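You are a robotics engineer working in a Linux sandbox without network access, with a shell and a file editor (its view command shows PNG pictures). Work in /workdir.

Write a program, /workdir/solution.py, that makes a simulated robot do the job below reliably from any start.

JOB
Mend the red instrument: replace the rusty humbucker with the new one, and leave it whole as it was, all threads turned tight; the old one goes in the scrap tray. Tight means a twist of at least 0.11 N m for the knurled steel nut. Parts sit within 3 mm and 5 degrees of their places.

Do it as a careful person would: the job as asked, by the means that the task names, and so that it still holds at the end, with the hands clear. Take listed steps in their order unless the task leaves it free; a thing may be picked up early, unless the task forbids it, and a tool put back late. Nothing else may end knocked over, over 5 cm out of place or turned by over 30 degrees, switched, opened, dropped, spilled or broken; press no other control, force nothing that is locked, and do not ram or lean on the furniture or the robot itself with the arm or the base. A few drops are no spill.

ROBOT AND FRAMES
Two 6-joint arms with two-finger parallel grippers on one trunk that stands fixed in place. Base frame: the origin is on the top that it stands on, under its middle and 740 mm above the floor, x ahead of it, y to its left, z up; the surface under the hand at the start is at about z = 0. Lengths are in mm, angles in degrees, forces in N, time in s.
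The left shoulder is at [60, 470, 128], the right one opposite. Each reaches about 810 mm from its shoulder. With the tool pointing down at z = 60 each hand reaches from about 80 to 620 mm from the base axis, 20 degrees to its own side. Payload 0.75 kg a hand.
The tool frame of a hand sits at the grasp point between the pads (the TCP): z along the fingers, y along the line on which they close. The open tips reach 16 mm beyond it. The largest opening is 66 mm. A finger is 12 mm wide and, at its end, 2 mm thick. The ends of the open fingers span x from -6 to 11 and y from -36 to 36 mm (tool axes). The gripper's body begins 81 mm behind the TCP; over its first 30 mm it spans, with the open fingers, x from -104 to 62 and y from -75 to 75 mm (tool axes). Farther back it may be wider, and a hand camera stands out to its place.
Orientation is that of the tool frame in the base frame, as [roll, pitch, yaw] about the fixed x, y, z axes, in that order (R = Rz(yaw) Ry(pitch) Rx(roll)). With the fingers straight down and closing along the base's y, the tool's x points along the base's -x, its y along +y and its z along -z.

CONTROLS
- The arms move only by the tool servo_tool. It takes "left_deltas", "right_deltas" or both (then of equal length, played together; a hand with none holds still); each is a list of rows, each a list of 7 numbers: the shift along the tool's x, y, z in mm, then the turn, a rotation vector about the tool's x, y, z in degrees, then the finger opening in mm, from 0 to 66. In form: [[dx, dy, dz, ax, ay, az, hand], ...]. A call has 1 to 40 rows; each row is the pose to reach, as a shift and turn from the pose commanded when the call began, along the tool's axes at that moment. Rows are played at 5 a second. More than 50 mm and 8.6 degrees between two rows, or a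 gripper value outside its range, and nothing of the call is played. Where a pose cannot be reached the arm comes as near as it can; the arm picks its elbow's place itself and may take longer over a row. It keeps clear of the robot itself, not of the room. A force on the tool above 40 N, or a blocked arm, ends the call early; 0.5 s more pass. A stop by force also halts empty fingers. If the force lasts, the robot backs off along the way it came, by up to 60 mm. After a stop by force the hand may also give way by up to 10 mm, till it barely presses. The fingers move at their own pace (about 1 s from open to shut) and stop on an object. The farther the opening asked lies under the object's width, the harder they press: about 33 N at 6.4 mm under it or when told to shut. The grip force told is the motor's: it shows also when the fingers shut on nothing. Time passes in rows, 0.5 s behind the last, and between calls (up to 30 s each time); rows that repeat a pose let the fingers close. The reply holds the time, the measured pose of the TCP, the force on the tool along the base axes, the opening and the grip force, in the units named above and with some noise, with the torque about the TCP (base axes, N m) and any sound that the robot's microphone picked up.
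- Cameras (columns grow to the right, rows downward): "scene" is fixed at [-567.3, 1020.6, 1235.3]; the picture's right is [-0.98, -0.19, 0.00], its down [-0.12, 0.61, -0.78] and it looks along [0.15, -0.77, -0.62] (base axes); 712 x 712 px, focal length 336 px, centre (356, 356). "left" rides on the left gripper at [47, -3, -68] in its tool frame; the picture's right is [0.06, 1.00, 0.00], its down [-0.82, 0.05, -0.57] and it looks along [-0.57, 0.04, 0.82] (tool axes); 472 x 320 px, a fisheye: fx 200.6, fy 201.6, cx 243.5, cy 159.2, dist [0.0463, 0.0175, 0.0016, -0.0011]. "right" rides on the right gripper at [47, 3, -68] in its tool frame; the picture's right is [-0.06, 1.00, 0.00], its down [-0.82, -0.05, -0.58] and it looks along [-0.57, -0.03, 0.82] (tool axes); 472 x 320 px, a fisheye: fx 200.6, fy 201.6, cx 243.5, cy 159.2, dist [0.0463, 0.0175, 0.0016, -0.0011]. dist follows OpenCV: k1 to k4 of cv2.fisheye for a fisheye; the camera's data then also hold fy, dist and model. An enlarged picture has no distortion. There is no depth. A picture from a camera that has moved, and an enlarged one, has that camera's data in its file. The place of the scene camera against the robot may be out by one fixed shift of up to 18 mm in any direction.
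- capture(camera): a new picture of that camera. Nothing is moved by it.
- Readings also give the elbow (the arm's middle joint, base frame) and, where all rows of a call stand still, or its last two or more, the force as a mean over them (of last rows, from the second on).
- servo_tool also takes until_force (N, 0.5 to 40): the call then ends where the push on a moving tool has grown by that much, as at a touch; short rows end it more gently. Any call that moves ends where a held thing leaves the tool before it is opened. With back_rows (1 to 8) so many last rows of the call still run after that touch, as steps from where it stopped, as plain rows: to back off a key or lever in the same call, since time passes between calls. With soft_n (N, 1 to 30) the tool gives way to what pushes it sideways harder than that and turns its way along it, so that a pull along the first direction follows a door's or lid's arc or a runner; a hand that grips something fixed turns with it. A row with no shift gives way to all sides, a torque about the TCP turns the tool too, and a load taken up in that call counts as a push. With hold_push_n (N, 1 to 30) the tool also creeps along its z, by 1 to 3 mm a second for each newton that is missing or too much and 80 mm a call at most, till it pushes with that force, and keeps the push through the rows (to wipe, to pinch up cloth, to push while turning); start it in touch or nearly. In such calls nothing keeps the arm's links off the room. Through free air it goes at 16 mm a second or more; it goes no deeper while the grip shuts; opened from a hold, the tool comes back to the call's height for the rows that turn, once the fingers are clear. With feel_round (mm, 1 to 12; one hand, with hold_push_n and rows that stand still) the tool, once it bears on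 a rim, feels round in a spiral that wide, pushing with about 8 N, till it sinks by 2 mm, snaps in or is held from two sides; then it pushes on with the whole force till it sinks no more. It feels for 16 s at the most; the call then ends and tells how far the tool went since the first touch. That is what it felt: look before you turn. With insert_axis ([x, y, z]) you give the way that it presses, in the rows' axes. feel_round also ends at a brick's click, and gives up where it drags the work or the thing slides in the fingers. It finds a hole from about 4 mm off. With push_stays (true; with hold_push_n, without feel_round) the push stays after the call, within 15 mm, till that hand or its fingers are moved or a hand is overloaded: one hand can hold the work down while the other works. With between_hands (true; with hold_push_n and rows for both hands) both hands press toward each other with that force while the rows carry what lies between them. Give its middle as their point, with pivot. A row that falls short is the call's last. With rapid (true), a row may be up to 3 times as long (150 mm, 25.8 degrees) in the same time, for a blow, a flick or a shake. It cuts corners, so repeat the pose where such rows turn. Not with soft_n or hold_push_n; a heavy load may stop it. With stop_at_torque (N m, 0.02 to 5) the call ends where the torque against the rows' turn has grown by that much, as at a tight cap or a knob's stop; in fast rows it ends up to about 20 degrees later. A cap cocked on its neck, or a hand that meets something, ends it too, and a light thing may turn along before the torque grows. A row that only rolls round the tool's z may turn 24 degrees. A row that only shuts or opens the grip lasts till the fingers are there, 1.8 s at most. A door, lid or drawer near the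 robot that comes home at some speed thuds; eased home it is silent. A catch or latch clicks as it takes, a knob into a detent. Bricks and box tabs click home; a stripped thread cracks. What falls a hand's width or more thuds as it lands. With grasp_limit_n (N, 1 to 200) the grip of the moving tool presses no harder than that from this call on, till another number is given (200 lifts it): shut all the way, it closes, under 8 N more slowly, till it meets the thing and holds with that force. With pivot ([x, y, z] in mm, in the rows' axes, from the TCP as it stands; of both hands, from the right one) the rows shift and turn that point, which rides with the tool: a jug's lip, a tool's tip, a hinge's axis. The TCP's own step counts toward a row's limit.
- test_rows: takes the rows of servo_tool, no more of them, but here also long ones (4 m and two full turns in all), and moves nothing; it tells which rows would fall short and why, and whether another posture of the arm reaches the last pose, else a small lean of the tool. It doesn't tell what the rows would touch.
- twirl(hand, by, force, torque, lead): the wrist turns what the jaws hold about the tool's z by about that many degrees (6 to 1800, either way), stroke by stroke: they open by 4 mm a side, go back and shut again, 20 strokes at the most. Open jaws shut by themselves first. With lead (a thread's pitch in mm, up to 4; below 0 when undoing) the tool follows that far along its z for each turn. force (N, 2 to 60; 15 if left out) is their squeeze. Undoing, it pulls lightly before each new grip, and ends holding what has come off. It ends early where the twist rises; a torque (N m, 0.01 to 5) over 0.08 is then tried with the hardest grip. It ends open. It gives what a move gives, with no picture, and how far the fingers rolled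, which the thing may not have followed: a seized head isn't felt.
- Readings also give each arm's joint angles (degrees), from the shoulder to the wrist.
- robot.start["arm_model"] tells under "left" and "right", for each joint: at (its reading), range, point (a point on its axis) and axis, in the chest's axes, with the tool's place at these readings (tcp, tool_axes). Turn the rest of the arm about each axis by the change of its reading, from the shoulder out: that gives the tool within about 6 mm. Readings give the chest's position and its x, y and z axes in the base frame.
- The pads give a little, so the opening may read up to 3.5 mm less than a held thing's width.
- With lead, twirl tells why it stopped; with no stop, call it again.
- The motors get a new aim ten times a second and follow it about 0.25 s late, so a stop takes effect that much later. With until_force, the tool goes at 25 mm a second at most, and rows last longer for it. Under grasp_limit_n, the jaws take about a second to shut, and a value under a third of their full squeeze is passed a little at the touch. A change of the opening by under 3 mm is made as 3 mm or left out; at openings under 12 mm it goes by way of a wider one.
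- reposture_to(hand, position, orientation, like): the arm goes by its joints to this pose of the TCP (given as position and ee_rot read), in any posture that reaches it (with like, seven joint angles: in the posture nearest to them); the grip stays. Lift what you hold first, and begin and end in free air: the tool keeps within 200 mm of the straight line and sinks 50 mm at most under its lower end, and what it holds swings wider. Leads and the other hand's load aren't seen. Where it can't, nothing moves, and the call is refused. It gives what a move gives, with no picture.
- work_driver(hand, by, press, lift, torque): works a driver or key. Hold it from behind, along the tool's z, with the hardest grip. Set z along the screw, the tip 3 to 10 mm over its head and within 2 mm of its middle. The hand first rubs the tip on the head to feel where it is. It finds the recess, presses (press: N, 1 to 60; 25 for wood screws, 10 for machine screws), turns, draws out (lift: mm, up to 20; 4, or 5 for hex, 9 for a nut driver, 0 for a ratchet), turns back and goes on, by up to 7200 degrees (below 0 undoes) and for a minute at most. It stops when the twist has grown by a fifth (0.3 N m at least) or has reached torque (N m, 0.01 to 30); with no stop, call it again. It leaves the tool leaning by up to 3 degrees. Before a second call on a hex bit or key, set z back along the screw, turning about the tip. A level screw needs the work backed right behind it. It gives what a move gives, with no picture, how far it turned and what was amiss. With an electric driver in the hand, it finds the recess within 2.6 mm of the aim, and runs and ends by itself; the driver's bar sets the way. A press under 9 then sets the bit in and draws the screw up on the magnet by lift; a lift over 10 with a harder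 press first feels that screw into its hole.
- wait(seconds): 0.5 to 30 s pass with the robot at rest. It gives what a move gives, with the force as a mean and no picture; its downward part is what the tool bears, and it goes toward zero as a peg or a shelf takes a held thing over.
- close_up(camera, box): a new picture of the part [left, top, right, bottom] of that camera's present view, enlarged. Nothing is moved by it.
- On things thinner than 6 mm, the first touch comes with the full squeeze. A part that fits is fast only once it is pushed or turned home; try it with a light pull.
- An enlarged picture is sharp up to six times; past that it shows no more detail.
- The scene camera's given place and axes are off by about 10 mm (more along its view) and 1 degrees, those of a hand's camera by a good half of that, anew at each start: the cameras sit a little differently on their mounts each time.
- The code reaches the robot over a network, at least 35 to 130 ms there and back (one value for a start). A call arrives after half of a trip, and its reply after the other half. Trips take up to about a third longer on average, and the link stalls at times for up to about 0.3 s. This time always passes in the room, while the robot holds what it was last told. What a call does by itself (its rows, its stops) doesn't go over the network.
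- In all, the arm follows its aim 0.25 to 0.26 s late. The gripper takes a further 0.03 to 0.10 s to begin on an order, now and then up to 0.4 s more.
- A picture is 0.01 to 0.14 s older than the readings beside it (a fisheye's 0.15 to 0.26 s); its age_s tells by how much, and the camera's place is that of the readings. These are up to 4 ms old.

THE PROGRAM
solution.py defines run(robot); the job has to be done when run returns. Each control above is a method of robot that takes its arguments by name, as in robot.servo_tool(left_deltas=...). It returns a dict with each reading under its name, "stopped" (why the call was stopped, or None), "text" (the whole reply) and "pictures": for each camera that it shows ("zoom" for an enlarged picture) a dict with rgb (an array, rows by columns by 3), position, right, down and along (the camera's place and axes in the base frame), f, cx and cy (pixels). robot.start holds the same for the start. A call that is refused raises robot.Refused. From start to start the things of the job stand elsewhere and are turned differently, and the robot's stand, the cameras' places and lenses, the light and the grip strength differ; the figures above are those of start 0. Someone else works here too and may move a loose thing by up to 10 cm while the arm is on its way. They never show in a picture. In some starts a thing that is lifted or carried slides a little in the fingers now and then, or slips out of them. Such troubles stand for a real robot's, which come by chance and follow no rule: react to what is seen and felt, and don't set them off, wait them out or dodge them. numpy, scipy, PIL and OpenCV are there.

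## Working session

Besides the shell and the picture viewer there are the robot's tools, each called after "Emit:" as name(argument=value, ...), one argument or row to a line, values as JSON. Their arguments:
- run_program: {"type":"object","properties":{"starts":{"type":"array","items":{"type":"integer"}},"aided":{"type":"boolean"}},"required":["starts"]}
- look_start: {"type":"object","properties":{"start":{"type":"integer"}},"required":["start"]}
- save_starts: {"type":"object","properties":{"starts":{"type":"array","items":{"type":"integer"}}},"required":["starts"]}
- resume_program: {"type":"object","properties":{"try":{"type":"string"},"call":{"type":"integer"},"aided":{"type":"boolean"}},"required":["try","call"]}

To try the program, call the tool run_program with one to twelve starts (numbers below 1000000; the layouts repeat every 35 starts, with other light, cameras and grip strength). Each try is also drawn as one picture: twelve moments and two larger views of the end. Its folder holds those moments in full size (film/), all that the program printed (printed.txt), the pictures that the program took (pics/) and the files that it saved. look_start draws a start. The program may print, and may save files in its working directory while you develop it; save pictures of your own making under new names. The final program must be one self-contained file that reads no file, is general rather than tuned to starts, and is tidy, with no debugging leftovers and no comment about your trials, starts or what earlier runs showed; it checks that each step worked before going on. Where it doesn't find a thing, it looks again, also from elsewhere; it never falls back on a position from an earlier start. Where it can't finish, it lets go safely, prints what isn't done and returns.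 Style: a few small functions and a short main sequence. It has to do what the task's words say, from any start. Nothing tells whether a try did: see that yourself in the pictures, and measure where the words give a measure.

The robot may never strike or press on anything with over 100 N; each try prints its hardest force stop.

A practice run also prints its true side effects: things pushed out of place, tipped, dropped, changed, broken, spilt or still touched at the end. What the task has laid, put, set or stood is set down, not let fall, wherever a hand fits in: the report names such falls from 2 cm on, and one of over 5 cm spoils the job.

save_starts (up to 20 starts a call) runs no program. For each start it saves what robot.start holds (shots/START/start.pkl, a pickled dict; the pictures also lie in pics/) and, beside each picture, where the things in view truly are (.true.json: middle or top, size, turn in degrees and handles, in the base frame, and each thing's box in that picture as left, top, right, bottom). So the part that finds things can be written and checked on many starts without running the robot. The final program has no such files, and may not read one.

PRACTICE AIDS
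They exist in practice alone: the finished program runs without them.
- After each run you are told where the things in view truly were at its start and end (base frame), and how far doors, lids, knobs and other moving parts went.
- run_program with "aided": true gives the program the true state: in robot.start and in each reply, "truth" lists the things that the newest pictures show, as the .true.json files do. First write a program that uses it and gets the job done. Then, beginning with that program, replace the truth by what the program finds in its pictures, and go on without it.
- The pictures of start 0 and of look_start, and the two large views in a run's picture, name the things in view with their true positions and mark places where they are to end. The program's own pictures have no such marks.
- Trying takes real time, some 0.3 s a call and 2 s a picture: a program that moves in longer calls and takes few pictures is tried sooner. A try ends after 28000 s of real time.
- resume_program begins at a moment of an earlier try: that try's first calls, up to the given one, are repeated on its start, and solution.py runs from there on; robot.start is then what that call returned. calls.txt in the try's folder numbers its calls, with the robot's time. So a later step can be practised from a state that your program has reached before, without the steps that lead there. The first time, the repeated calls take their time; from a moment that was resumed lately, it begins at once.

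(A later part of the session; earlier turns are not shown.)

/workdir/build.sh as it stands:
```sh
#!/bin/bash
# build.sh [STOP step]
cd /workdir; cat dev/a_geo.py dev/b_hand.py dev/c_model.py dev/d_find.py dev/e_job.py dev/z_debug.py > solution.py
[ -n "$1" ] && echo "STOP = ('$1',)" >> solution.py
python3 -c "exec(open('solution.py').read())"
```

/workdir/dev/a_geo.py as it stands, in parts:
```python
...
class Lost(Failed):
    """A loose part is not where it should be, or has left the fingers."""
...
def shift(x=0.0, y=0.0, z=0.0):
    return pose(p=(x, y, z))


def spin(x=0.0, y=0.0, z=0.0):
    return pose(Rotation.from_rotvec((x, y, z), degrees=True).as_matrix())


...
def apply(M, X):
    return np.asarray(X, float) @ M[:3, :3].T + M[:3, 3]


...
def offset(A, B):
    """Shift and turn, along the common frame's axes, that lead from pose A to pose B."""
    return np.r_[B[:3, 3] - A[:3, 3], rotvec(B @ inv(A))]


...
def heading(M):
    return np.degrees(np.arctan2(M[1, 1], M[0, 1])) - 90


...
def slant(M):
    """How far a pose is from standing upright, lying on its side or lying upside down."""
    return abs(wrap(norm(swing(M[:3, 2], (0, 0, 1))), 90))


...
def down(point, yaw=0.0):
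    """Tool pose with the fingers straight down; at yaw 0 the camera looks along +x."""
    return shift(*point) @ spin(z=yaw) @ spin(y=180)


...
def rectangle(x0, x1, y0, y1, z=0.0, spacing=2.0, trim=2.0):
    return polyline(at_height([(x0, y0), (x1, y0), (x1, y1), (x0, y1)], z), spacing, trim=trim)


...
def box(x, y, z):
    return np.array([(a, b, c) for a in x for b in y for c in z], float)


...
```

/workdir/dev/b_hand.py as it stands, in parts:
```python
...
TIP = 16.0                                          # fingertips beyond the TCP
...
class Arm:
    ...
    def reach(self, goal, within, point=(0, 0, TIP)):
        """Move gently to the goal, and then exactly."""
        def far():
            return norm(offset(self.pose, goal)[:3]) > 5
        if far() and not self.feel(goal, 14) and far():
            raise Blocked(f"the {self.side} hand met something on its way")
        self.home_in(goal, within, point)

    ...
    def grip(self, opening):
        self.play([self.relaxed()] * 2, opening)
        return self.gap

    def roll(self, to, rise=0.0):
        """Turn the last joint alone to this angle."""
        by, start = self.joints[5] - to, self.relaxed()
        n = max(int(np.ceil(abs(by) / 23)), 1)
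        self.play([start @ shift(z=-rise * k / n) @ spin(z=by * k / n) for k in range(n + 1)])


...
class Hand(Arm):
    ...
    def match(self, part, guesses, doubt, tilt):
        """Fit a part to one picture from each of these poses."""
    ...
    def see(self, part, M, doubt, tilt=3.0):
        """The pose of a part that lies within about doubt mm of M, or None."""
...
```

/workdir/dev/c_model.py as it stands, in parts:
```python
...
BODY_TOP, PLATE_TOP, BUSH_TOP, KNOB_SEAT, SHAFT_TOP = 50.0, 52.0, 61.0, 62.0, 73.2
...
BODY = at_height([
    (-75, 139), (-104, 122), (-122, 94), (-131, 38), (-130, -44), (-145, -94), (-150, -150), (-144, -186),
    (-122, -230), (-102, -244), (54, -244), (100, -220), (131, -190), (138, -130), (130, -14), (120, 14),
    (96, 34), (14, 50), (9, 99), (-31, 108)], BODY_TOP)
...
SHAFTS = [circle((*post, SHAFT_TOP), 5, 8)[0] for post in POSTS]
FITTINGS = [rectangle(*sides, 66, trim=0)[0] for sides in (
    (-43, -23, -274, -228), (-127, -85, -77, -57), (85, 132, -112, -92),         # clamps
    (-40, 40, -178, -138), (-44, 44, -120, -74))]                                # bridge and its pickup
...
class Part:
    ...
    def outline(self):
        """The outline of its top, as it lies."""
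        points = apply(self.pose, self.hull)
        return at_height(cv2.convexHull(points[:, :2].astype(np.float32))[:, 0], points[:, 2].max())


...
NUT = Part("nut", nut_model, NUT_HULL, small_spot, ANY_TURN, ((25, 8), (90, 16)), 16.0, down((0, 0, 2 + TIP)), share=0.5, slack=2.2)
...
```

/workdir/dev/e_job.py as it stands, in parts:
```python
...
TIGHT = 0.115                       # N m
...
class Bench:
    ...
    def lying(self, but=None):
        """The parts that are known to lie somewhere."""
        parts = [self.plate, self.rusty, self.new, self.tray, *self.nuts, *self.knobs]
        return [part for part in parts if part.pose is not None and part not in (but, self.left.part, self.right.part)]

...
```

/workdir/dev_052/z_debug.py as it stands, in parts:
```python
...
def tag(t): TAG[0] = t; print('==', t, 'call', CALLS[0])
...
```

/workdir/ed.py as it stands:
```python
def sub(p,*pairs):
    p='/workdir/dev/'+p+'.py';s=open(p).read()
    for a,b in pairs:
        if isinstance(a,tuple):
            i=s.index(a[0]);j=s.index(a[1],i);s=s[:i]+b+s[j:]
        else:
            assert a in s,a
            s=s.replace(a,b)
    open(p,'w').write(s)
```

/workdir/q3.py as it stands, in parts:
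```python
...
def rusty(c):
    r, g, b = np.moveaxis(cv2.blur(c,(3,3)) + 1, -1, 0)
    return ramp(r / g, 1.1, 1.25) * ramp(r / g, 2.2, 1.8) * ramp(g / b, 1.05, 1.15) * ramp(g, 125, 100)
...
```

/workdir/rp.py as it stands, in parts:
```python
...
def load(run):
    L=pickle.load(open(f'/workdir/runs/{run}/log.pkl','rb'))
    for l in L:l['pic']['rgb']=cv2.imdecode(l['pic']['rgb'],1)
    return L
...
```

```bash
cd /workdir && cat > q24.py <<'F'
import re,glob,sys
import numpy as np
for d in sorted(sum([glob.glob(f'runs/{r}_start*') for r in sys.argv[1:]],[])):
    L=open(d+'/printed.txt').read().split('\n');tag='';S=[];on=False
    for l in L:
        if l.startswith('== '): tag=l.split()[1];S=[]
        if not tag.startswith('nut'): continue
        if ' press at ' in l: S=[]
        m=re.match(r'  . (roll|grip) at \[(.*?)\] j6 (\S+) F \[(.*?)\] Tz (\S+) gap (\S+)',l)
        if m:
            z=float(m[2].split()[2]);gap=float(m[6])
            if m[1]=='grip' and gap<20: S.append([z,[]])
            elif m[1]=='roll' and gap<20 and S: S[-1][1].append((float(m[3]),float(m[5]),z))
        if '> screw_down' in l:
            o=' '.join(f'{s[0]-68:.1f}' for s in S)
            fine=[s for s in S[5:] if s[1]]
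            zmin=min(r[2] for s in fine for r in s[1])-68
            T=[r[1] for s in fine for r in s[1]]
            k=next((i for i,t in enumerate(T) if t>0.085),0)
            print(d[5:].replace('start',''),tag,l.split()[2],'| z',o,f'| min {zmin:.1f} |',' '.join(f'{t*100:.0f}' for t in T[k:][:26]))
F
python3 q24.py 054 | cut -c1-170; awk '/^== nut2/{f=1} f' runs/054_start118/printed.txt | awk '/ c896 /{f=1} f{print} / c905 /{exit}' | cut -c1-130
```

```text
054_110 nut0 0.190 | z 5.8 5.5 5.5 4.9 4.4 2.9 2.4 | min 2.0 | 10 10 14 15 17 14 17 23 20
054_110 nut1 0.185 | z 5.3 5.8 5.8 5.4 5.4 3.3 3.0 | min 2.4 | 9 11 14 17 17 18 19 23
054_110 nut2 0.210 | z 5.1 3.5 4.8 7.4 4.6 4.0 4.4 2.2 | min 2.1 | 10 9 15 14 19 18 17 18 19 15 9 6 7 4 7 26 21
054_112 nut0 0.185 | z 4.1 4.0 3.7 5.6 5.3 4.0 3.0 | min 2.7 | 9 12 16 19 17 25
054_112 nut1 0.200 | z 5.7 5.6 4.1 4.0 4.1 2.7 3.2 | min 2.5 | 13 12 13 16 15 18 18 27
054_112 nut2 0.205 | z 4.8 4.7 6.0 6.5 4.5 2.9 2.4 3.1 | min 1.8 | 12 12 15 21 18 22 24
054_113 nut0 0.185 | z 5.1 3.9 3.4 4.8 4.4 2.7 3.3 | min 2.5 | 15 14 18 18 19 23
054_113 nut1 0.195 | z 5.1 4.7 6.2 5.7 5.0 4.4 3.9 | min 3.7 | 13 11 21 23
054_113 nut2 0.185 | z 4.7 3.6 3.6 5.1 3.8 4.6 3.0 | min 2.9 | 13 16 13 17 17 22 20
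054_114 nut0 0.190 | z 4.3 3.6 3.3 5.3 5.2 3.7 3.4 | min 3.0 | 9 5 7 2 6 0 5 4 8 4 7 5 6 4 6 5 2 1 8 2 8 12 17 17 21 20
054_114 nut1 0.195 | z 4.9 4.4 4.0 4.7 4.8 2.9 3.3 | min 2.6 | 14 21 23
054_114 nut2 0.215 | z 5.9 4.0 4.3 3.4 5.4 3.1 2.3 | min 2.2 | 13 12 14 16 25 23
054_115 nut0 0.200 | z 5.1 5.2 4.8 4.8 4.8 3.7 3.2 | min 2.9 | 9 4 2 3 1 5 0 6 3 2 5 -1 6 4 2 9 12 12 14 12 17 22 23
054_115 nut1 0.195 | z 5.8 6.1 5.9 4.7 5.7 3.7 3.0 | min 2.6 | 10 16 15 20 24
054_115 nut2 0.195 | z 5.5 5.6 5.3 4.9 5.9 3.4 4.2 | min 2.9 | 12 12 10 17 14 19 18 26
054_116 nut0 0.190 | z 4.8 4.9 5.1 5.7 4.8 3.0 2.5 | min 2.2 | 10 1 0 0 0 -2 -1 6 2 1 3 4 1 0 3 3 3 0 4 3 1 0 2 -2 8 1
054_116 nut1 0.190 | z 5.0 5.3 4.8 5.3 5.0 3.1 4.9 | min 2.3 | 11 14 16 19 17 26
054_116 nut2 0.190 | z 4.7 4.1 5.7 5.2 5.0 3.2 3.4 | min 2.4 | 9 3 0 6 3 4 5 1 6 4 4 3 7 2 5 3 1 1 2 1 2 7 4 -1 4 2
054_117 nut0 0.205 | z 3.7 4.0 5.7 5.3 5.3 2.1 4.2 | min 1.9 | 9 7 5 7 11 12 11 11 11 11 6 10 9 11 3 8 4 5 5 1 2 5 3 5 1 8
054_117 nut1 0.215 | z 3.5 4.4 4.2 4.5 3.8 3.2 4.6 | min 3.0 | 11 8 14 15 18 20 17 22 26
054_117 nut2 0.200 | z 3.9 5.8 7.7 3.4 6.0 3.1 2.3 | min 1.9 | 12 18 21 24
054_118 nut0 0.200 | z 4.0 4.0 4.1 3.7 4.2 3.5 2.7 | min 2.3 | 10 3 4 4 7 8 19 20 25
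054_118 nut1 0.190 | z 4.7 4.8 4.2 5.5 3.9 3.9 2.7 | min 2.4 | 10 16 17 18 17 19 24
054_118 nut2 0.150 | z 4.8 5.0 6.0 5.3 4.0 1.1 2.3 | min 0.6 | 11 8 9 7 11 20 15 12 14 15 18 12 14 11 11 15 11 15 16 8 10 10 8 9 9 10
054_119 nut0 0.205 | z 5.3 5.0 4.7 4.8 4.4 2.4 3.4 | min 1.9 | 10 6 4 -1 9 4 8 6 6 0 4 2 5 4 1 6 4 1 0 2 0 1 6 1 2 1
054_119 nut1 0.195 | z 4.5 4.2 3.8 3.8 3.2 5.2 2.1 | min 1.7 | 9 12 11 13 17 21 23
054_119 nut2 0.200 | z 5.1 4.6 5.5 5.5 4.9 4.0 2.2 | min 1.9 | 9 4 4 1 8 4 5 2 5 7 3 -1 0 4 0 -1 -1 0 1 0 2 2 1 1 3 2
054_120 nut0 0.195 | z 4.8 4.8 4.5 3.4 5.6 4.4 2.1 | min 2.0 | 11 7 10 9 13 15 10 15 15 15 17 27
054_120 nut1 0.190 | z 3.6 4.2 3.8 4.7 4.6 2.9 4.0 | min 2.3 | 9 4 4 4 3 5 1 0 3 2 4 2 3 -2 1 3 3 2 -2 2 0 4 3 4 1 5
054_120 nut2 0.190 | z 4.5 4.9 3.4 4.8 3.8 2.5 3.5 | min 1.5 | 9 3 4 5 6 5 0 4 3 7 5 1 -2 2 6 -2 0 6 4 2 5 5 -2 8 4 0
054_121 nut0 0.200 | z 4.4 3.7 3.6 5.5 4.9 4.0 3.6 | min 3.3 | 10 14 16 15 16 21 24
054_121 nut1 0.205 | z 5.2 4.9 4.9 4.2 5.8 3.8 5.1 | min 3.1 | 18 14 18 21 25
054_121 nut2 0.200 | z 5.6 4.2 5.0 6.1 5.4 2.7 3.4 | min 2.1 | 18 17 18 19 21 24
  l roll at [268.4 -31.   71.3] j6 164.7 F [1.2, -1.8, 0.9] Tz 0.0 gap 27.8 c896 
  l home_in [268.9 -29.1  71.3] miss [0.7 1.1 2.4] [-0.  -0.2  0. ] gap 27.7 c897 
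  l home_in [268.9 -29.2  71.3] miss [-1.1  1.3 -1. ] [ 0.4  0.2 -0.1] gap 27.8 c898 
  l home_in [268.9 -29.2  71.3] miss [ 1.  -2.1  1.2] [-0.5 -0.3  0.2] gap 27.8 c899 
  l home_in [268.8 -29.2  71.3] miss [-0.7  0.7 -3. ] [0.1 0.  0. ] gap 27.8 c900 
  l home_in [269.1 -29.1  71.3] miss [-0.2  0.9 -1.8] [0.2 0.1 0. ] gap 27.8 c901 
  l home_in [269.  -29.1  71.3] miss [ 0.3 -0.9  1.7] [-0.1 -0.1 -0. ] gap 27.8 c902 
  l home_in [269.  -29.1  71.3] miss [-0.6  1.2 -1.9] [0.2 0.1 0. ] gap 27.8 c903 
  l home_in [269.1 -29.   71.3] miss [0.3 0.1 1. ] [-0.3 -0.2 -0. ] gap 27.8 c904 
  l grip at [268.2 -29.4  69.1] j6 164.5 F [-0.6, 0.7, 0.4] Tz -0.02 gap 15.9 c905 
```

```bash
cd /workdir && export OMP_NUM_THREADS=1 && cat > p1.py <<'F'
from ed import sub
sub('c_model',
 ('''CAVITY = ''','''TRAY_WALLS = [apply(spin(z=turn), rectangle(62, 65, -65, 65, 30, 70, 0)[0]) for turn in (0, 90, 180, 270)]
CAVITY = '''))
sub('c_model',
 ('''TRAY_WALLS = [apply(spin(z=turn), rectangle(62, 65, -65, 65, 30, 70, 0)[0]) for turn in (0, 90, 180, 270)]''',
  '''TRAY_WALLS = [apply(spin(z=turn), box((62, 65), (-65, 65), (30,))[[0, 2, 3, 1]]) for turn in (0, 90, 180, 270)]'''))
sub('e_job',
 ('''        return [part.outline() for part in self.lying(but)] + [apply(self.G, top) for top in (BODY, *SHAFTS, *FITTINGS)]''',
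  '''        return [*[part.outline() for part in self.lying(but) if part is not self.tray],
                *[apply(self.tray.pose, top) for top in TRAY_WALLS],
                *[apply(self.G, top) for top in (BODY, *SHAFTS, *FITTINGS)]]'''),
 ('''regrip(hand, nut.seat[:2, 3], PLATE_TOP + min(2.8 + 0.8 * stroke, 4.8), -165)''','''regrip(hand, nut.seat[:2, 3], -165)'''),
 ('''        hand.reach(nut.seat @ shift(z=2) @ nut.grasp, (1, 1.5))''','''        hand.reach(nut.seat @ shift(z=2.4) @ nut.grasp, (1, 1.5))'''),
 ('def handle(self, hand, part, deliver):','def handle(self, hand, part, deliver, delivered=lambda: False):'),
 ('''                    if part.round and self.hand_for''','''                    if delivered():
                        return
                    if part.round and self.hand_for'''),
 (('def regrip','# -------'),'''def regrip(hand, axis, angle, ahead=0.0):
    """Turn the open fingers back to this wrist angle and shut them on the nut, so far ahead of the TCP."""
    for _ in range(3):
        for step, amount, slack in ((hand.grip, 28, 3.0), (hand.roll, angle, 1.3)):
            before = hand.joints
            step(amount)
            hand.sag[1:3] -= 0.5 * (hand.joints - before)[1:3]  # how the free arm creeps tells its sag
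            goal = down((*axis, NUT_GRIP + TIP), heading(hand.pose)) @ shift(x=-ahead)
            miss = offset(hand.pose, goal)
            if norm(miss[:2]) > slack or not -slack < miss[2] < 1.5:
                hand.reach(goal, (1, 1.3))
        found = abs(hand.grip(0) - NUT.width) < 2.5
        if found and abs(offset(hand.pose, goal)[2]) < 2.1:
            return
    if not found:
        raise Lost("the nut is not on its post")


def screw_down(hand, axis):
    """Turn a nut down its thread, in small steps once it resists; returns the twist that it took twice running."""
    for _ in range(5):
        regrip(hand, axis, 165)
        hand.roll(-165, rise=-0.9)
    twists, taken = [], [0.0]
    while len(taken) < 9 and min(taken[-2:]) < 1.3 * TIGHT:
        regrip(hand, axis, 165, ahead=1.3)
        twists, taken = twists + [0.0], taken + [0.0]
        crept = slipped = 0                                     # how far the pads have rolled off the nut, and round it
        while hand.joints[5] > -153 and -3 < crept < 1 and slipped < 80 and taken[-1] < 1.6 * TIGHT:
            before, step = hand.pose, 4 if max(twists[-5:]) > 0.06 else 12
            hand.roll(hand.joints[5] - step, rise=-step / 360)
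            twists.append(hand.readings["wrist_torque"][2] - FRICTION_TORQUE)
            taken[-1] = max(taken[-1], np.mean(twists[-2:]))
            crept += (inv(before) @ hand.pose)[0, 3] * (step == 4)
            slipped += step * (taken[-1] > TIGHT)
    return min(taken[-2:])


'''),
 ('''FRICTION_TORQUE = 0.025 ''','''NUT_GRIP = PLATE_TOP + 4.4          # the fingertips' height for turning a nut, well clear of the plate
FRICTION_TORQUE = 0.025 '''),
 ('''    bench.handle(hand, bench.rusty, into_tray)''','''
    def lies_in_tray():
        hull = apply(inv(tray.pose) @ bench.rusty.pose, bench.rusty.hull)
        return slant(bench.rusty.pose) < 10 and hull[:, 2].min() < 20 and abs(hull.mean(0)[:2]).max() < 58
    bench.handle(hand, bench.rusty, into_tray, lies_in_tray)'''))
F
python3 p1.py && ./build.sh; grep -n "tray.pose" dev/e_job.py
```

```text
38:                *[apply(self.tray.pose, top) for top in TRAY_WALLS],
416:            turn = min(tray.turns, key=lambda turn: abs(wrap(heading(tray.pose) + turn + 90)))
417:            spot = tray.pose @ spin(z=turn) @ hand.part.laid(down((0, 0, 0)) @ hand.held, np.array([0, -12, 4]))
419:            seen = hand.see(tray, tray.pose, 9)
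422:            elif norm(offset(tray.pose, seen)[:2]) < 20:
423:                spot, tray.pose = seen @ inv(tray.pose) @ spot, seen
426:                tray.pose = seen
430:        hull = apply(inv(tray.pose) @ bench.rusty.pose, bench.rusty.hull)
```

```bash
cd /workdir && export OMP_NUM_THREADS=1 && cat > q25.py <<'F'
import pickle,cv2,numpy as np
L=pickle.load(open('runs/054_start116/log.pkl','rb'))
def im(e): return cv2.imdecode(e['pic']['rgb'],1)[...,::-1]
out=[]
for tag,name,idx in (('new','new_model',1),('new','new_model',-1),('scrap','rusty_model',1),('pull0','knob_model',1),('knob1','knob_model',-1),('knob0','knob_model',1)):
    E=[e for e in L if e['tag']==tag and any(f['name']==name for f in e['fits'])]
    out.append(cv2.resize(im(E[idx]),(400,400)))
cv2.imwrite('m.png',np.vstack([np.hstack(out[:3]),np.hstack(out[3:])]))
F
rm -f m.png; python3 q25.py
```

```text
(no output)
```

View /workdir/m.png

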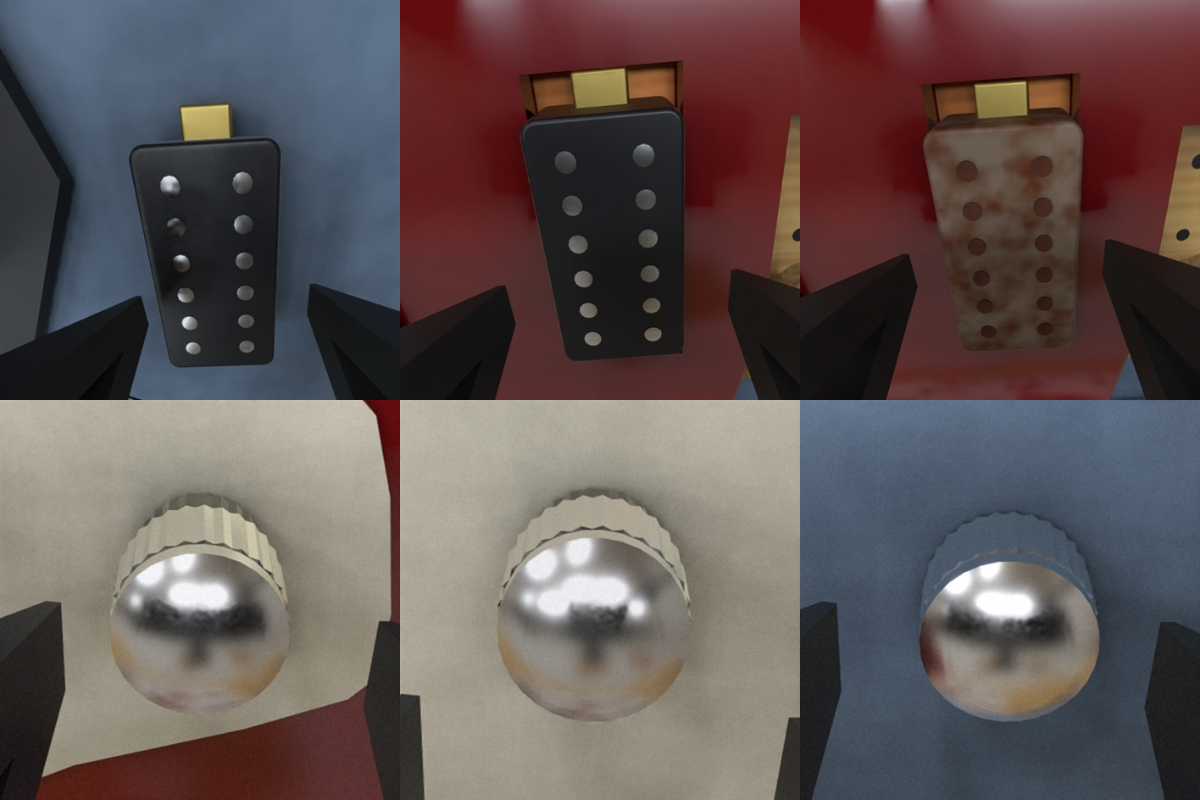

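```bash
cd /workdir && export OMP_NUM_THREADS=1 && cat > p1.py <<'F'
from ed import sub
sub('e_job',
 (('''        hull = apply(inv(tray.pose) @''','''    bench.handle(hand, bench.rusty, into_tray, lies'''),
  '''        seen = hand.see(tray, tray.pose, 9)
        if seen is None or slant(bench.rusty.pose) > 10:
            return False
        hull = apply(inv(seen) @ bench.rusty.pose, bench.rusty.hull)
        return hull[:, 2].min() < 20 and abs(hull.mean(0)[:2]).max() < 55
'''))
F
python3 p1.py && ./build.sh
```

```text
(no output)
```

Emit:
run_program(
  starts=[111,122,123,124,125,126,127,128,129,130,131,132],
)

```text
start 111: the program ran to its end; ended at 1506 s after 1227 calls; force stops 0; side effects: none; picture: runs/055_start111/film.png
truly, at the start (base frame, mm): new humbucker middle [273.0, -289.0, 14.0], turned 98.0 degrees; scratch plate middle [349.0, 17.0, 58.0], turned -90.0 degrees; knurled steel nut middle [277.0, 65.0, 56.0], turned -90.0 degrees; knurled steel nut middle [270.0, 15.0, 56.0], turned -90.0 degrees; knurled steel nut middle [266.0, -33.0, 56.0], turned -90.0 degrees; dome knob middle [277.0, 65.0, 71.0], turned -90.0 degrees; dome knob middle [270.0, 15.0, 71.0], turned -90.0 degrees; rusty humbucker middle [366.0, -13.0, 50.0], turned -90.0 degrees; scrap tray top [363.0, -426.0, 4.0], turned -88.0 degrees; scrap tray middle [363.0, -426.0, 15.0], turned -88.0 degrees; leaflet middle [617.0, -192.0, 133.0], turned -93.0 degrees; bass tuner middle [202.0, 325.0, 28.0], turned -92.0 degrees; folded teal t-shirt middle [324.0, -648.0, 31.0], turned -89.0 degrees
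truly, at the end (base frame, mm): new humbucker middle [366.0, -13.0, 50.0], turned 90.0 degrees; scratch plate middle [349.0, 16.0, 58.0], turned -91.0 degrees; knurled steel nut middle [277.0, 65.0, 56.0], turned -151.0 degrees; knurled steel nut middle [270.0, 15.0, 56.0], turned -92.0 degrees; knurled steel nut middle [266.0, -33.0, 56.0], turned -64.0 degrees; dome knob middle [277.0, 65.0, 71.0], turned -92.0 degrees; dome knob middle [270.0, 15.0, 71.0], turned -89.0 degrees; rusty humbucker middle [358.0, -425.0, 18.0], turned -178.0 degrees; scrap tray top [363.0, -426.0, 4.0], turned -88.0 degrees; bass tuner middle [202.0, 325.0, 28.0], turned -92.0 degrees; scrap tray middle [363.0, -426.0, 15.0], turned -88.0 degrees; bass tuner middle [204.0, 440.0, 28.0], turned -88.0 degrees; leaflet middle [617.0, -192.0, 133.0], turned -93.0 degrees; bass neck middle [415.0, 566.0, 13.0], turned -90.0 degrees; bass tuner middle [201.0, 555.0, 28.0], turned -94.0 degrees; folded teal t-shirt middle [324.0, -648.0, 31.0], turned -89.0 degrees

start 122: the program ran to its end; ended at 1413 s after 1140 calls; force stops 0; side effects: none; picture: runs/055_start122/film.png
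truly, at the start (base frame, mm): new humbucker middle [150.0, -329.0, 14.0], turned -108.0 degrees; scratch plate middle [349.0, 17.0, 58.0], turned -90.0 degrees; knurled steel nut middle [277.0, 65.0, 56.0], turned -90.0 degrees; knurled steel nut middle [270.0, 15.0, 56.0], turned -90.0 degrees; knurled steel nut middle [266.0, -33.0, 56.0], turned -90.0 degrees; dome knob middle [277.0, 65.0, 71.0], turned -90.0 degrees; dome knob middle [270.0, 15.0, 71.0], turned -90.0 degrees; rusty humbucker middle [366.0, -13.0, 50.0], turned -90.0 degrees; scrap tray top [343.0, -373.0, 4.0], turned -65.0 degrees; scrap tray middle [343.0, -373.0, 15.0], turned -65.0 degrees; leaflet middle [602.0, -60.0, 133.0], turned -82.0 degrees; folded teal t-shirt middle [324.0, -648.0, 31.0], turned -89.0 degrees; folded teal t-shirt middle [327.0, -644.0, 10.0], turned -91.0 degrees; bass tuner middle [202.0, 325.0, 28.0], turned -92.0 degrees
truly, at the end (base frame, mm): new humbucker middle [366.0, -13.0, 50.0], turned -90.0 degrees; scratch plate middle [349.0, 17.0, 58.0], turned -90.0 degrees; knurled steel nut middle [277.0, 65.0, 56.0], turned -84.0 degrees; knurled steel nut middle [270.0, 15.0, 56.0], turned -88.0 degrees; knurled steel nut middle [266.0, -33.0, 56.0], turned -79.0 degrees; dome knob middle [277.0, 65.0, 71.0], turned -86.0 degrees; dome knob middle [270.0, 15.0, 71.0], turned -86.0 degrees; rusty humbucker middle [330.0, -381.0, 18.0], turned -156.0 degrees; scrap tray top [343.0, -373.0, 4.0], turned -65.0 degrees; scrap tray middle [343.0, -373.0, 15.0], turned -65.0 degrees; bass tuner middle [202.0, 325.0, 28.0], turned -92.0 degrees; bass tuner middle [204.0, 440.0, 28.0], turned -88.0 degrees; bass neck middle [415.0, 566.0, 13.0], turned -90.0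 degrees; bass tuner middle [201.0, 555.0, 28.0], turned -94.0 degrees; leaflet middle [602.0, -60.0, 133.0], turned -82.0 degrees; folded teal t-shirt middle [324.0, -648.0, 31.0], turned -89.0 degrees

start 123: the program ran to its end; ended at 1591 s after 1426 calls; force stops 0; side effects: none; picture: runs/055_start123/film.png
truly, at the start (base frame, mm): new humbucker middle [61.0, -158.0, 14.0], turned 154.0 degrees; scratch plate middle [349.0, 17.0, 58.0], turned -90.0 degrees; knurled steel nut middle [266.0, -33.0, 56.0], turned -90.0 degrees; dome knob middle [277.0, 65.0, 71.0], turned -90.0 degrees; dome knob middle [270.0, 15.0, 71.0], turned -90.0 degrees; rusty humbucker middle [366.0, -13.0, 50.0], turned -90.0 degrees; scrap tray top [320.0, -390.0, 4.0], turned 10.0 degrees; scrap tray middle [320.0, -390.0, 15.0], turned 10.0 degrees; leaflet middle [600.0, -168.0, 133.0], turned -91.0 degrees; folded teal t-shirt middle [324.0, -648.0, 31.0], turned -89.0 degrees; folded teal t-shirt middle [327.0, -644.0, 10.0], turned -91.0 degrees; bass tuner middle [202.0, 325.0, 28.0], turned -92.0 degrees
truly, at the end (base frame, mm): new humbucker middle [365.0, -14.0, 50.0], turned -90.0 degrees; scratch plate middle [350.0, 17.0, 58.0], turned -90.0 degrees; knurled steel nut middle [277.0, 65.0, 56.0], turned -107.0 degrees; knurled steel nut middle [270.0, 15.0, 56.0], turned -107.0 degrees; knurled steel nut middle [266.0, -33.0, 56.0], turned -93.0 degrees; dome knob middle [277.0, 65.0, 71.0], turned -88.0 degrees; dome knob middle [270.0, 15.0, 71.0], turned -88.0 degrees; rusty humbucker middle [310.0, -387.0, 18.0], turned -170.0 degrees; scrap tray top [320.0, -390.0, 4.0], turned 10.0 degrees; scrap tray middle [320.0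, -390.0, 15.0], turned 10.0 degrees; bass tuner middle [202.0, 325.0, 28.0], turned -92.0 degrees; bass tuner middle [204.0, 440.0, 28.0], turned -88.0 degrees; leaflet middle [600.0, -168.0, 133.0], turned -91.0 degrees; bass neck middle [415.0, 566.0, 13.0], turned -90.0 degrees; bass tuner middle [201.0, 555.0, 28.0], turned -94.0 degrees; folded teal t-shirt middle [324.0, -648.0, 31.0], turned -89.0 degrees

start 124: the program ran to its end; ended at 1441 s after 1144 calls; force stops 0; side effects: none; picture: runs/055_start124/film.png
truly, at the start (base frame, mm): new humbucker middle [193.0, -291.0, 14.0], turned -137.0 degrees; scratch plate middle [349.0, 17.0, 58.0], turned -90.0 degrees; knurled steel nut middle [277.0, 65.0, 56.0], turned -90.0 degrees; knurled steel nut middle [270.0, 15.0, 56.0], turned -90.0 degrees; knurled steel nut middle [266.0, -33.0, 56.0], turned -90.0 degrees; dome knob middle [277.0, 65.0, 71.0], turned -90.0 degrees; dome knob middle [270.0, 15.0, 71.0], turned -90.0 degrees; rusty humbucker middle [366.0, -13.0, 50.0], turned -90.0 degrees; scrap tray top [410.0, -386.0, 4.0], turned -97.0 degrees; scrap tray middle [410.0, -386.0, 15.0], turned -97.0 degrees; leaflet middle [617.0, -126.0, 133.0], turned -85.0 degrees; bass tuner middle [202.0, 325.0, 28.0], turned -92.0 degrees
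truly, at the end (base frame, mm): new humbucker middle [366.0, -13.0, 50.0], turned -90.0 degrees; scratch plate middle [350.0, 16.0, 58.0], turned -90.0 degrees; knurled steel nut middle [277.0, 65.0, 56.0], turned 177.0 degrees; knurled steel nut middle [270.0, 15.0, 56.0], turned -114.0 degrees; knurled steel nut middle [266.0, -33.0, 56.0], turned -103.0 degrees; dome knob middle [277.0, 65.0, 71.0], turned -93.0 degrees; dome knob middle [270.0, 15.0, 71.0], turned -89.0 degrees; rusty humbucker middle [406.0, -382.0, 18.0], turned 175.0 degrees; scrap tray top [410.0, -386.0, 4.0], turned -97.0 degrees; bass tuner middle [202.0, 325.0, 28.0], turned -92.0 degrees; scrap tray middle [410.0, -386.0, 15.0], turned -97.0 degrees; bass tuner middle [204.0, 440.0, 28.0], turned -88.0 degrees; bass neck middle [415.0, 566.0, 13.0], turned -90.0 degrees; leaflet middle [617.0, -126.0, 133.0], turned -85.0 degrees; bass tuner middle [201.0, 555.0, 28.0], turned -94.0 degrees; folded teal t-shirt middle [324.0, -648.0, 31.0], turned -89.0 degrees

start 125: the program ran to its end; ended at 1526 s after 1168 calls; force stops 0; side effects: none; picture: runs/055_start125/film.png
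truly, at the start (base frame, mm): new humbucker middle [122.0, -244.0, 14.0], turned 13.0 degrees; scratch plate middle [349.0, 17.0, 58.0], turned -90.0 degrees; knurled steel nut middle [277.0, 65.0, 56.0], turned -90.0 degrees; knurled steel nut middle [270.0, 15.0, 56.0], turned -90.0 degrees; knurled steel nut middle [266.0, -33.0, 56.0], turned -90.0 degrees; dome knob middle [277.0, 65.0, 71.0], turned -90.0 degrees; dome knob middle [270.0, 15.0, 71.0], turned -90.0 degrees; rusty humbucker middle [366.0, -13.0, 50.0], turned -90.0 degrees; scrap tray top [355.0, -352.0, 4.0], turned 168.0 degrees; leaflet middle [610.0, -57.0, 133.0], turned -93.0 degrees; scrap tray middle [355.0, -352.0, 15.0], turned 168.0 degrees; bass tuner middle [202.0, 325.0, 28.0], turned -92.0 degrees
truly, at the end (base frame, mm): new humbucker middle [366.0, -13.0, 50.0], turned 90.0 degrees; scratch plate middle [349.0, 17.0, 58.0], turned -90.0 degrees; knurled steel nut middle [277.0, 65.0, 56.0], turned -150.0 degrees; knurled steel nut middle [270.0, 15.0, 56.0], turned -149.0 degrees; knurled steel nut middle [266.0, -33.0, 56.0], turned -91.0 degrees; dome knob middle [277.0, 65.0, 71.0], turned -92.0 degrees; dome knob middle [270.0, 15.0, 71.0], turned -95.0 degrees; rusty humbucker middle [348.0, -349.0, 18.0], turned 168.0 degrees; scrap tray top [355.0, -352.0, 4.0], turned 168.0 degrees; scrap tray middle [355.0, -352.0, 15.0], turned 168.0 degrees; bass tuner middle [202.0, 325.0, 28.0], turned -92.0 degrees; bass tuner middle [204.0, 440.0, 28.0], turned -88.0 degrees; bass neck middle [415.0, 566.0, 13.0], turned -90.0 degrees; bass tuner middle [201.0, 555.0, 28.0], turned -94.0 degrees; leaflet middle [610.0, -57.0, 133.0], turned -93.0 degrees; folded teal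 t-shirt middle [324.0, -648.0, 31.0], turned -89.0 degrees

start 126: the program ran to its end; ended at 1479 s after 1176 calls; force stops 0; side effects: none; picture: runs/055_start126/film.png
truly, at the start (base frame, mm): new humbucker middle [256.0, -347.0, 14.0], turned -135.0 degrees; scratch plate middle [349.0, 17.0, 58.0], turned -90.0 degrees; knurled steel nut middle [277.0, 65.0, 56.0], turned -90.0 degrees; knurled steel nut middle [270.0, 15.0, 56.0], turned -90.0 degrees; knurled steel nut middle [266.0, -33.0, 56.0], turned -90.0 degrees; dome knob middle [277.0, 65.0, 71.0], turned -90.0 degrees; dome knob middle [270.0, 15.0, 71.0], turned -90.0 degrees; rusty humbucker middle [366.0, -13.0, 50.0], turned -90.0 degrees; scrap tray top [518.0, -422.0, 4.0], turned -81.0 degrees; leaflet middle [609.0, -71.0, 133.0], turned -91.0 degrees; scrap tray middle [518.0, -422.0, 15.0], turned -81.0 degrees; bass tuner middle [202.0, 325.0, 28.0], turned -92.0 degrees
truly, at the end (base frame, mm): new humbucker middle [365.0, -13.0, 50.0], turned -90.0 degrees; scratch plate middle [349.0, 16.0, 58.0], turned -90.0 degrees; knurled steel nut middle [277.0, 65.0, 56.0], turned -137.0 degrees; knurled steel nut middle [270.0, 15.0, 56.0], turned -109.0 degrees; knurled steel nut middle [266.0, -33.0, 56.0], turned -90.0 degrees; dome knob middle [277.0, 65.0, 71.0], turned -87.0 degrees; dome knob middle [270.0, 15.0, 71.0], turned -91.0 degrees; rusty humbucker middle [502.0, -423.0, 18.0], turned -172.0 degrees; scrap tray top [518.0, -422.0, 4.0], turned -81.0 degrees; bass tuner middle [202.0, 325.0, 28.0], turned -92.0 degrees; bass tuner middle [204.0, 440.0, 28.0], turned -88.0 degrees; scrap tray middle [518.0, -422.0, 15.0], turned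 -81.0 degrees; bass neck middle [415.0, 566.0, 13.0], turned -90.0 degrees; bass tuner middle [201.0, 555.0, 28.0], turned -94.0 degrees; leaflet middle [609.0, -71.0, 133.0], turned -91.0 degrees; folded teal t-shirt middle [324.0, -648.0, 31.0], turned -89.0 degrees

start 127: the program ran to its end; ended at 1483 s after 1193 calls; force stops 0; side effects: none; picture: runs/055_start127/film.png
truly, at the start (base frame, mm): new humbucker middle [160.0, -305.0, 14.0], turned -173.0 degrees; scratch plate middle [349.0, 17.0, 58.0], turned -90.0 degrees; knurled steel nut middle [270.0, 15.0, 56.0], turned -90.0 degrees; knurled steel nut middle [266.0, -33.0, 56.0], turned -90.0 degrees; dome knob middle [277.0, 65.0, 71.0], turned -90.0 degrees; dome knob middle [270.0, 15.0, 71.0], turned -90.0 degrees; rusty humbucker middle [366.0, -13.0, 50.0], turned -90.0 degrees; scrap tray top [382.0, -352.0, 4.0], turned -70.0 degrees; scrap tray middle [382.0, -352.0, 15.0], turned -70.0 degrees; leaflet middle [609.0, -187.0, 133.0], turned -86.0 degrees; folded teal t-shirt middle [324.0, -648.0, 31.0], turned -89.0 degrees; folded teal t-shirt middle [327.0, -644.0, 10.0], turned -91.0 degrees; bass tuner middle [202.0, 325.0, 28.0], turned -92.0 degrees
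truly, at the end (base frame, mm): new humbucker middle [366.0, -13.0, 50.0], turned -90.0 degrees; scratch plate middle [349.0, 16.0, 58.0], turned -90.0 degrees; knurled steel nut middle [277.0, 65.0, 56.0], turned -107.0 degrees; knurled steel nut middle [270.0, 15.0, 56.0], turned -84.0 degrees; knurled steel nut middle [266.0, -33.0, 56.0], turned -83.0 degrees; dome knob middle [277.0, 65.0, 71.0], turned -89.0 degrees; dome knob middle [270.0, 15.0, 71.0], turned 33.0 degrees; rusty humbucker middle [376.0, -347.0, 18.0], turned -158.0 degrees; scrap tray top [382.0, -352.0, 4.0], turned -70.0 degrees; scrap tray middle [382.0, -352.0, 15.0], turned -70.0 degrees; bass tuner middle [202.0, 325.0, 28.0], turned -92.0 degrees; bass tuner middle [204.0, 440.0, 28.0], turned -88.0 degrees; leaflet middle [609.0, -187.0, 133.0], turned -86.0 degrees; bass neck middle [415.0, 566.0, 13.0], turned -90.0 degrees; bass tuner middle [201.0, 555.0, 28.0], turned -94.0 degrees; folded teal t-shirt middle [324.0, -648.0, 31.0], turned -89.0 degrees

start 128: the program ran to its end; ended at 1615 s after 1248 calls; force stops 0; side effects: none; picture: runs/055_start128/film.png
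truly, at the start (base frame, mm): new humbucker middle [178.0, -193.0, 14.0], turned -15.0 degrees; scratch plate middle [349.0, 17.0, 58.0], turned -90.0 degrees; knurled steel nut middle [277.0, 65.0, 56.0], turned -90.0 degrees; knurled steel nut middle [270.0, 15.0, 56.0], turned -90.0 degrees; knurled steel nut middle [266.0, -33.0, 56.0], turned -90.0 degrees; dome knob middle [277.0, 65.0, 71.0], turned -90.0 degrees; dome knob middle [270.0, 15.0, 71.0], turned -90.0 degrees; rusty humbucker middle [366.0, -13.0, 50.0], turned -90.0 degrees; scrap tray top [377.0, -407.0, 4.0], turned -102.0 degrees; scrap tray middle [377.0, -407.0, 15.0], turned -102.0 degrees; bass tuner middle [202.0, 325.0, 28.0], turned -92.0 degrees; leaflet middle [612.0, -87.0, 133.0], turned -93.0 degrees
truly, at the end (base frame, mm): new humbucker middle [366.0, -13.0, 50.0], turned -90.0 degrees; scratch plate middle [350.0, 16.0, 58.0], turned -90.0 degrees; knurled steel nut middle [277.0, 65.0, 56.0], turned -107.0 degrees; knurled steel nut middle [270.0, 15.0, 56.0], turned -31.0 degrees; knurled steel nut middle [266.0, -33.0, 56.0], turned 169.0 degrees; dome knob middle [277.0, 65.0, 71.0], turned -88.0 degrees; dome knob middle [270.0, 15.0, 71.0], turned -94.0 degrees; rusty humbucker middle [376.0, -400.0, 18.0], turned 168.0 degrees; scrap tray top [377.0, -407.0, 4.0], turned -102.0 degrees; bass tuner middle [202.0, 325.0, 28.0], turned -92.0 degrees; scrap tray middle [377.0, -407.0, 15.0], turned -102.0 degrees; bass tuner middle [204.0, 440.0, 28.0], turned -88.0 degrees; bass neck middle [415.0, 566.0, 13.0], turned -90.0 degrees; leaflet middle [612.0, -87.0, 133.0], turned -93.0 degrees; bass tuner middle [201.0, 555.0, 28.0], turned -94.0 degrees; folded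 teal t-shirt middle [324.0, -648.0, 31.0], turned -89.0 degrees

start 129: the program ran to its end; ended at 1556 s after 1199 calls; force stops 0; side effects: none; picture: runs/055_start129/film.png
truly, at the start (base frame, mm): new humbucker middle [165.0, -306.0, 14.0], turned -22.0 degrees; scratch plate middle [349.0, 17.0, 58.0], turned -90.0 degrees; knurled steel nut middle [277.0, 65.0, 56.0], turned -90.0 degrees; knurled steel nut middle [270.0, 15.0, 56.0], turned -90.0 degrees; knurled steel nut middle [266.0, -33.0, 56.0], turned -90.0 degrees; dome knob middle [277.0, 65.0, 71.0], turned -90.0 degrees; dome knob middle [270.0, 15.0, 71.0], turned -90.0 degrees; rusty humbucker middle [366.0, -13.0, 50.0], turned -90.0 degrees; scrap tray top [310.0, -365.0, 4.0], turned -85.0 degrees; scrap tray middle [310.0, -365.0, 15.0], turned -85.0 degrees; leaflet middle [615.0, -94.0, 133.0], turned -87.0 degrees; bass tuner middle [202.0, 325.0, 28.0], turned -92.0 degrees
truly, at the end (base frame, mm): new humbucker middle [366.0, -13.0, 50.0], turned -90.0 degrees; scratch plate middle [349.0, 16.0, 58.0], turned -90.0 degrees; knurled steel nut middle [277.0, 65.0, 56.0], turned -151.0 degrees; knurled steel nut middle [270.0, 15.0, 56.0], turned -108.0 degrees; knurled steel nut middle [266.0, -33.0, 56.0], turned -138.0 degrees; dome knob middle [277.0, 65.0, 71.0], turned -96.0 degrees; dome knob middle [270.0, 15.0, 71.0], turned -91.0 degrees; rusty humbucker middle [298.0, -370.0, 18.0], turned -176.0 degrees; scrap tray top [310.0, -365.0, 4.0], turned -85.0 degrees; scrap tray middle [310.0, -365.0, 15.0], turned -85.0 degrees; bass tuner middle [202.0, 325.0, 28.0], turned -92.0 degrees; bass tuner middle [204.0, 440.0, 28.0], turned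 -88.0 degrees; bass neck middle [415.0, 566.0, 13.0], turned -90.0 degrees; leaflet middle [615.0, -94.0, 133.0], turned -87.0 degrees; bass tuner middle [201.0, 555.0, 28.0], turned -94.0 degrees; folded teal t-shirt middle [324.0, -648.0, 31.0], turned -89.0 degrees

start 130: the program ran to its end; ended at 1470 s after 1169 calls; force stops 0; side effects: none; picture: runs/055_start130/film.png
truly, at the start (base frame, mm): new humbucker middle [277.0, -338.0, 14.0], turned -149.0 degrees; scratch plate middle [349.0, 17.0, 58.0], turned -90.0 degrees; knurled steel nut middle [277.0, 65.0, 56.0], turned -90.0 degrees; knurled steel nut middle [266.0, -33.0, 56.0], turned -90.0 degrees; dome knob middle [277.0, 65.0, 71.0], turned -90.0 degrees; rusty humbucker middle [366.0, -13.0, 50.0], turned -90.0 degrees; scrap tray top [400.0, -414.0, 4.0], turned -89.0 degrees; scrap tray middle [400.0, -414.0, 15.0], turned -89.0 degrees; bass neck middle [415.0, 566.0, 13.0], turned -90.0 degrees; bass tuner middle [204.0, 440.0, 28.0], turned -88.0 degrees; bass tuner middle [201.0, 555.0, 28.0], turned -94.0 degrees; folded teal t-shirt middle [324.0, -648.0, 31.0], turned -89.0 degrees; bass tuner middle [202.0, 325.0, 28.0], turned -92.0 degrees; folded teal t-shirt middle [327.0, -644.0, 10.0], turned -91.0 degrees; leaflet middle [600.0, -157.0, 133.0], turned -90.0 degrees; bass tuner middle [204.0, 670.0, 28.0], turned -87.0 degrees
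truly, at the end (base frame, mm): new humbucker middle [366.0, -13.0, 50.0], turned -90.0 degrees; scratch plate middle [350.0, 16.0, 58.0], turned -90.0 degrees; knurled steel nut middle [277.0, 65.0, 56.0], turned -93.0 degrees; knurled steel nut middle [270.0, 15.0, 56.0], turned -99.0 degrees; knurled steel nut middle [266.0, -33.0, 56.0], turned -159.0 degrees; dome knob middle [277.0, 65.0, 71.0], turned -96.0 degrees; dome knob middle [270.0, 15.0, 71.0], turned -98.0 degrees; rusty humbucker middle [386.0, -417.0, 18.0], turned -180.0 degrees; bass tuner middle [202.0, 325.0, 28.0], turned -92.0 degrees; scrap tray middle [401.0, -414.0, 15.0], turned -89.0 degrees; bass tuner middle [204.0, 440.0, 28.0], turned -88.0 degrees; leaflet middle [600.0, -157.0, 133.0], turned -90.0 degrees; bass neck middle [415.0, 566.0, 13.0], turned -90.0 degrees; bass tuner middle [201.0, 555.0, 28.0], turned -94.0 degrees; folded teal t-shirt middle [324.0, -648.0, 31.0], turned -89.0 degrees; folded teal t-shirt middle [327.0, -644.0, 10.0], turned -91.0 degrees

start 131: the program ran to its end; ended at 1612 s after 1337 calls; force stops 0; side effects: none; picture: runs/055_start131/film.png
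truly, at the start (base frame, mm): new humbucker middle [131.0, -136.0, 14.0], turned -167.0 degrees; scratch plate middle [349.0, 17.0, 58.0], turned -90.0 degrees; knurled steel nut middle [277.0, 65.0, 56.0], turned -90.0 degrees; knurled steel nut middle [270.0, 15.0, 56.0], turned -90.0 degrees; knurled steel nut middle [266.0, -33.0, 56.0], turned -90.0 degrees; dome knob middle [277.0, 65.0, 71.0], turned -90.0 degrees; dome knob middle [270.0, 15.0, 71.0], turned -90.0 degrees; rusty humbucker middle [366.0, -13.0, 50.0], turned -90.0 degrees; scrap tray top [400.0, -354.0, 4.0], turned -57.0 degrees; scrap tray middle [400.0, -354.0, 15.0], turned -57.0 degrees; bass tuner middle [202.0, 325.0, 28.0], turned -92.0 degrees; leaflet middle [620.0, -129.0, 133.0], turned -93.0 degrees
truly, at the end (base frame, mm): new humbucker middle [366.0, -13.0, 50.0], turned -90.0 degrees; scratch plate middle [349.0, 16.0, 58.0], turned -90.0 degrees; knurled steel nut middle [277.0, 65.0, 56.0], turned -143.0 degrees; knurled steel nut middle [270.0, 15.0, 56.0], turned 120.0 degrees; knurled steel nut middle [266.0, -33.0, 56.0], turned -109.0 degrees; dome knob middle [277.0, 65.0, 71.0], turned -59.0 degrees; dome knob middle [270.0, 15.0, 71.0], turned -93.0 degrees; rusty humbucker middle [385.0, -367.0, 18.0], turned -149.0 degrees; scrap tray top [400.0, -354.0, 4.0], turned -57.0 degrees; bass tuner middle [202.0, 325.0, 28.0], turned -92.0 degrees; scrap tray middle [400.0, -354.0, 15.0], turned -57.0 degrees; bass tuner middle [204.0, 440.0, 28.0], turned -88.0 degrees; leaflet middle [620.0, -129.0, 133.0], turned -93.0 degrees; bass neck middle [415.0, 566.0, 13.0], turned -90.0 degrees; bass tuner middle [201.0, 555.0, 28.0], turned -94.0 degrees; folded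 teal t-shirt middle [324.0, -648.0, 31.0], turned -89.0 degrees

start 132: the program ran to its end; ended at 1792 s after 1394 calls; force stops 0; side effects: none; picture: runs/055_start132/film.png
truly, at the start (base frame, mm): new humbucker middle [191.0, 10.0, 14.0], turned -4.0 degrees; scratch plate middle [349.0, 17.0, 58.0], turned -90.0 degrees; knurled steel nut middle [277.0, 65.0, 56.0], turned -90.0 degrees; knurled steel nut middle [270.0, 15.0, 56.0], turned -90.0 degrees; knurled steel nut middle [266.0, -33.0, 56.0], turned -90.0 degrees; dome knob middle [277.0, 65.0, 71.0], turned -90.0 degrees; dome knob middle [270.0, 15.0, 71.0], turned -90.0 degrees; rusty humbucker middle [366.0, -13.0, 50.0], turned -90.0 degrees; scrap tray top [204.0, -309.0, 4.0], turned 125.0 degrees; scrap tray middle [204.0, -309.0, 15.0], turned 125.0 degrees; leaflet middle [605.0, -102.0, 133.0], turned -87.0 degrees; bass tuner middle [202.0, 325.0, 28.0], turned -92.0 degrees
truly, at the end (base frame, mm): new humbucker middle [365.0, -14.0, 50.0], turned -90.0 degrees; scratch plate middle [349.0, 16.0, 58.0], turned -91.0 degrees; knurled steel nut middle [277.0, 65.0, 56.0], turned -105.0 degrees; knurled steel nut middle [270.0, 15.0, 56.0], turned -150.0 degrees; knurled steel nut middle [266.0, -33.0, 56.0], turned -147.0 degrees; dome knob middle [277.0, 65.0, 71.0], turned -89.0 degrees; dome knob middle [270.0, 15.0, 71.0], turned -62.0 degrees; rusty humbucker middle [197.0, -315.0, 18.0], turned -146.0 degrees; scrap tray top [204.0, -309.0, 4.0], turned 125.0 degrees; scrap tray middle [204.0, -309.0, 15.0], turned 125.0 degrees; bass tuner middle [202.0, 325.0, 28.0], turned -92.0 degrees; bass tuner middle [204.0, 440.0, 28.0], turned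 -88.0 degrees; bass neck middle [415.0, 566.0, 13.0], turned -90.0 degrees; leaflet middle [605.0, -102.0, 133.0], turned -87.0 degrees; bass tuner middle [201.0, 555.0, 28.0], turned -94.0 degrees; folded teal t-shirt middle [324.0, -648.0, 31.0], turned -89.0 degrees
```

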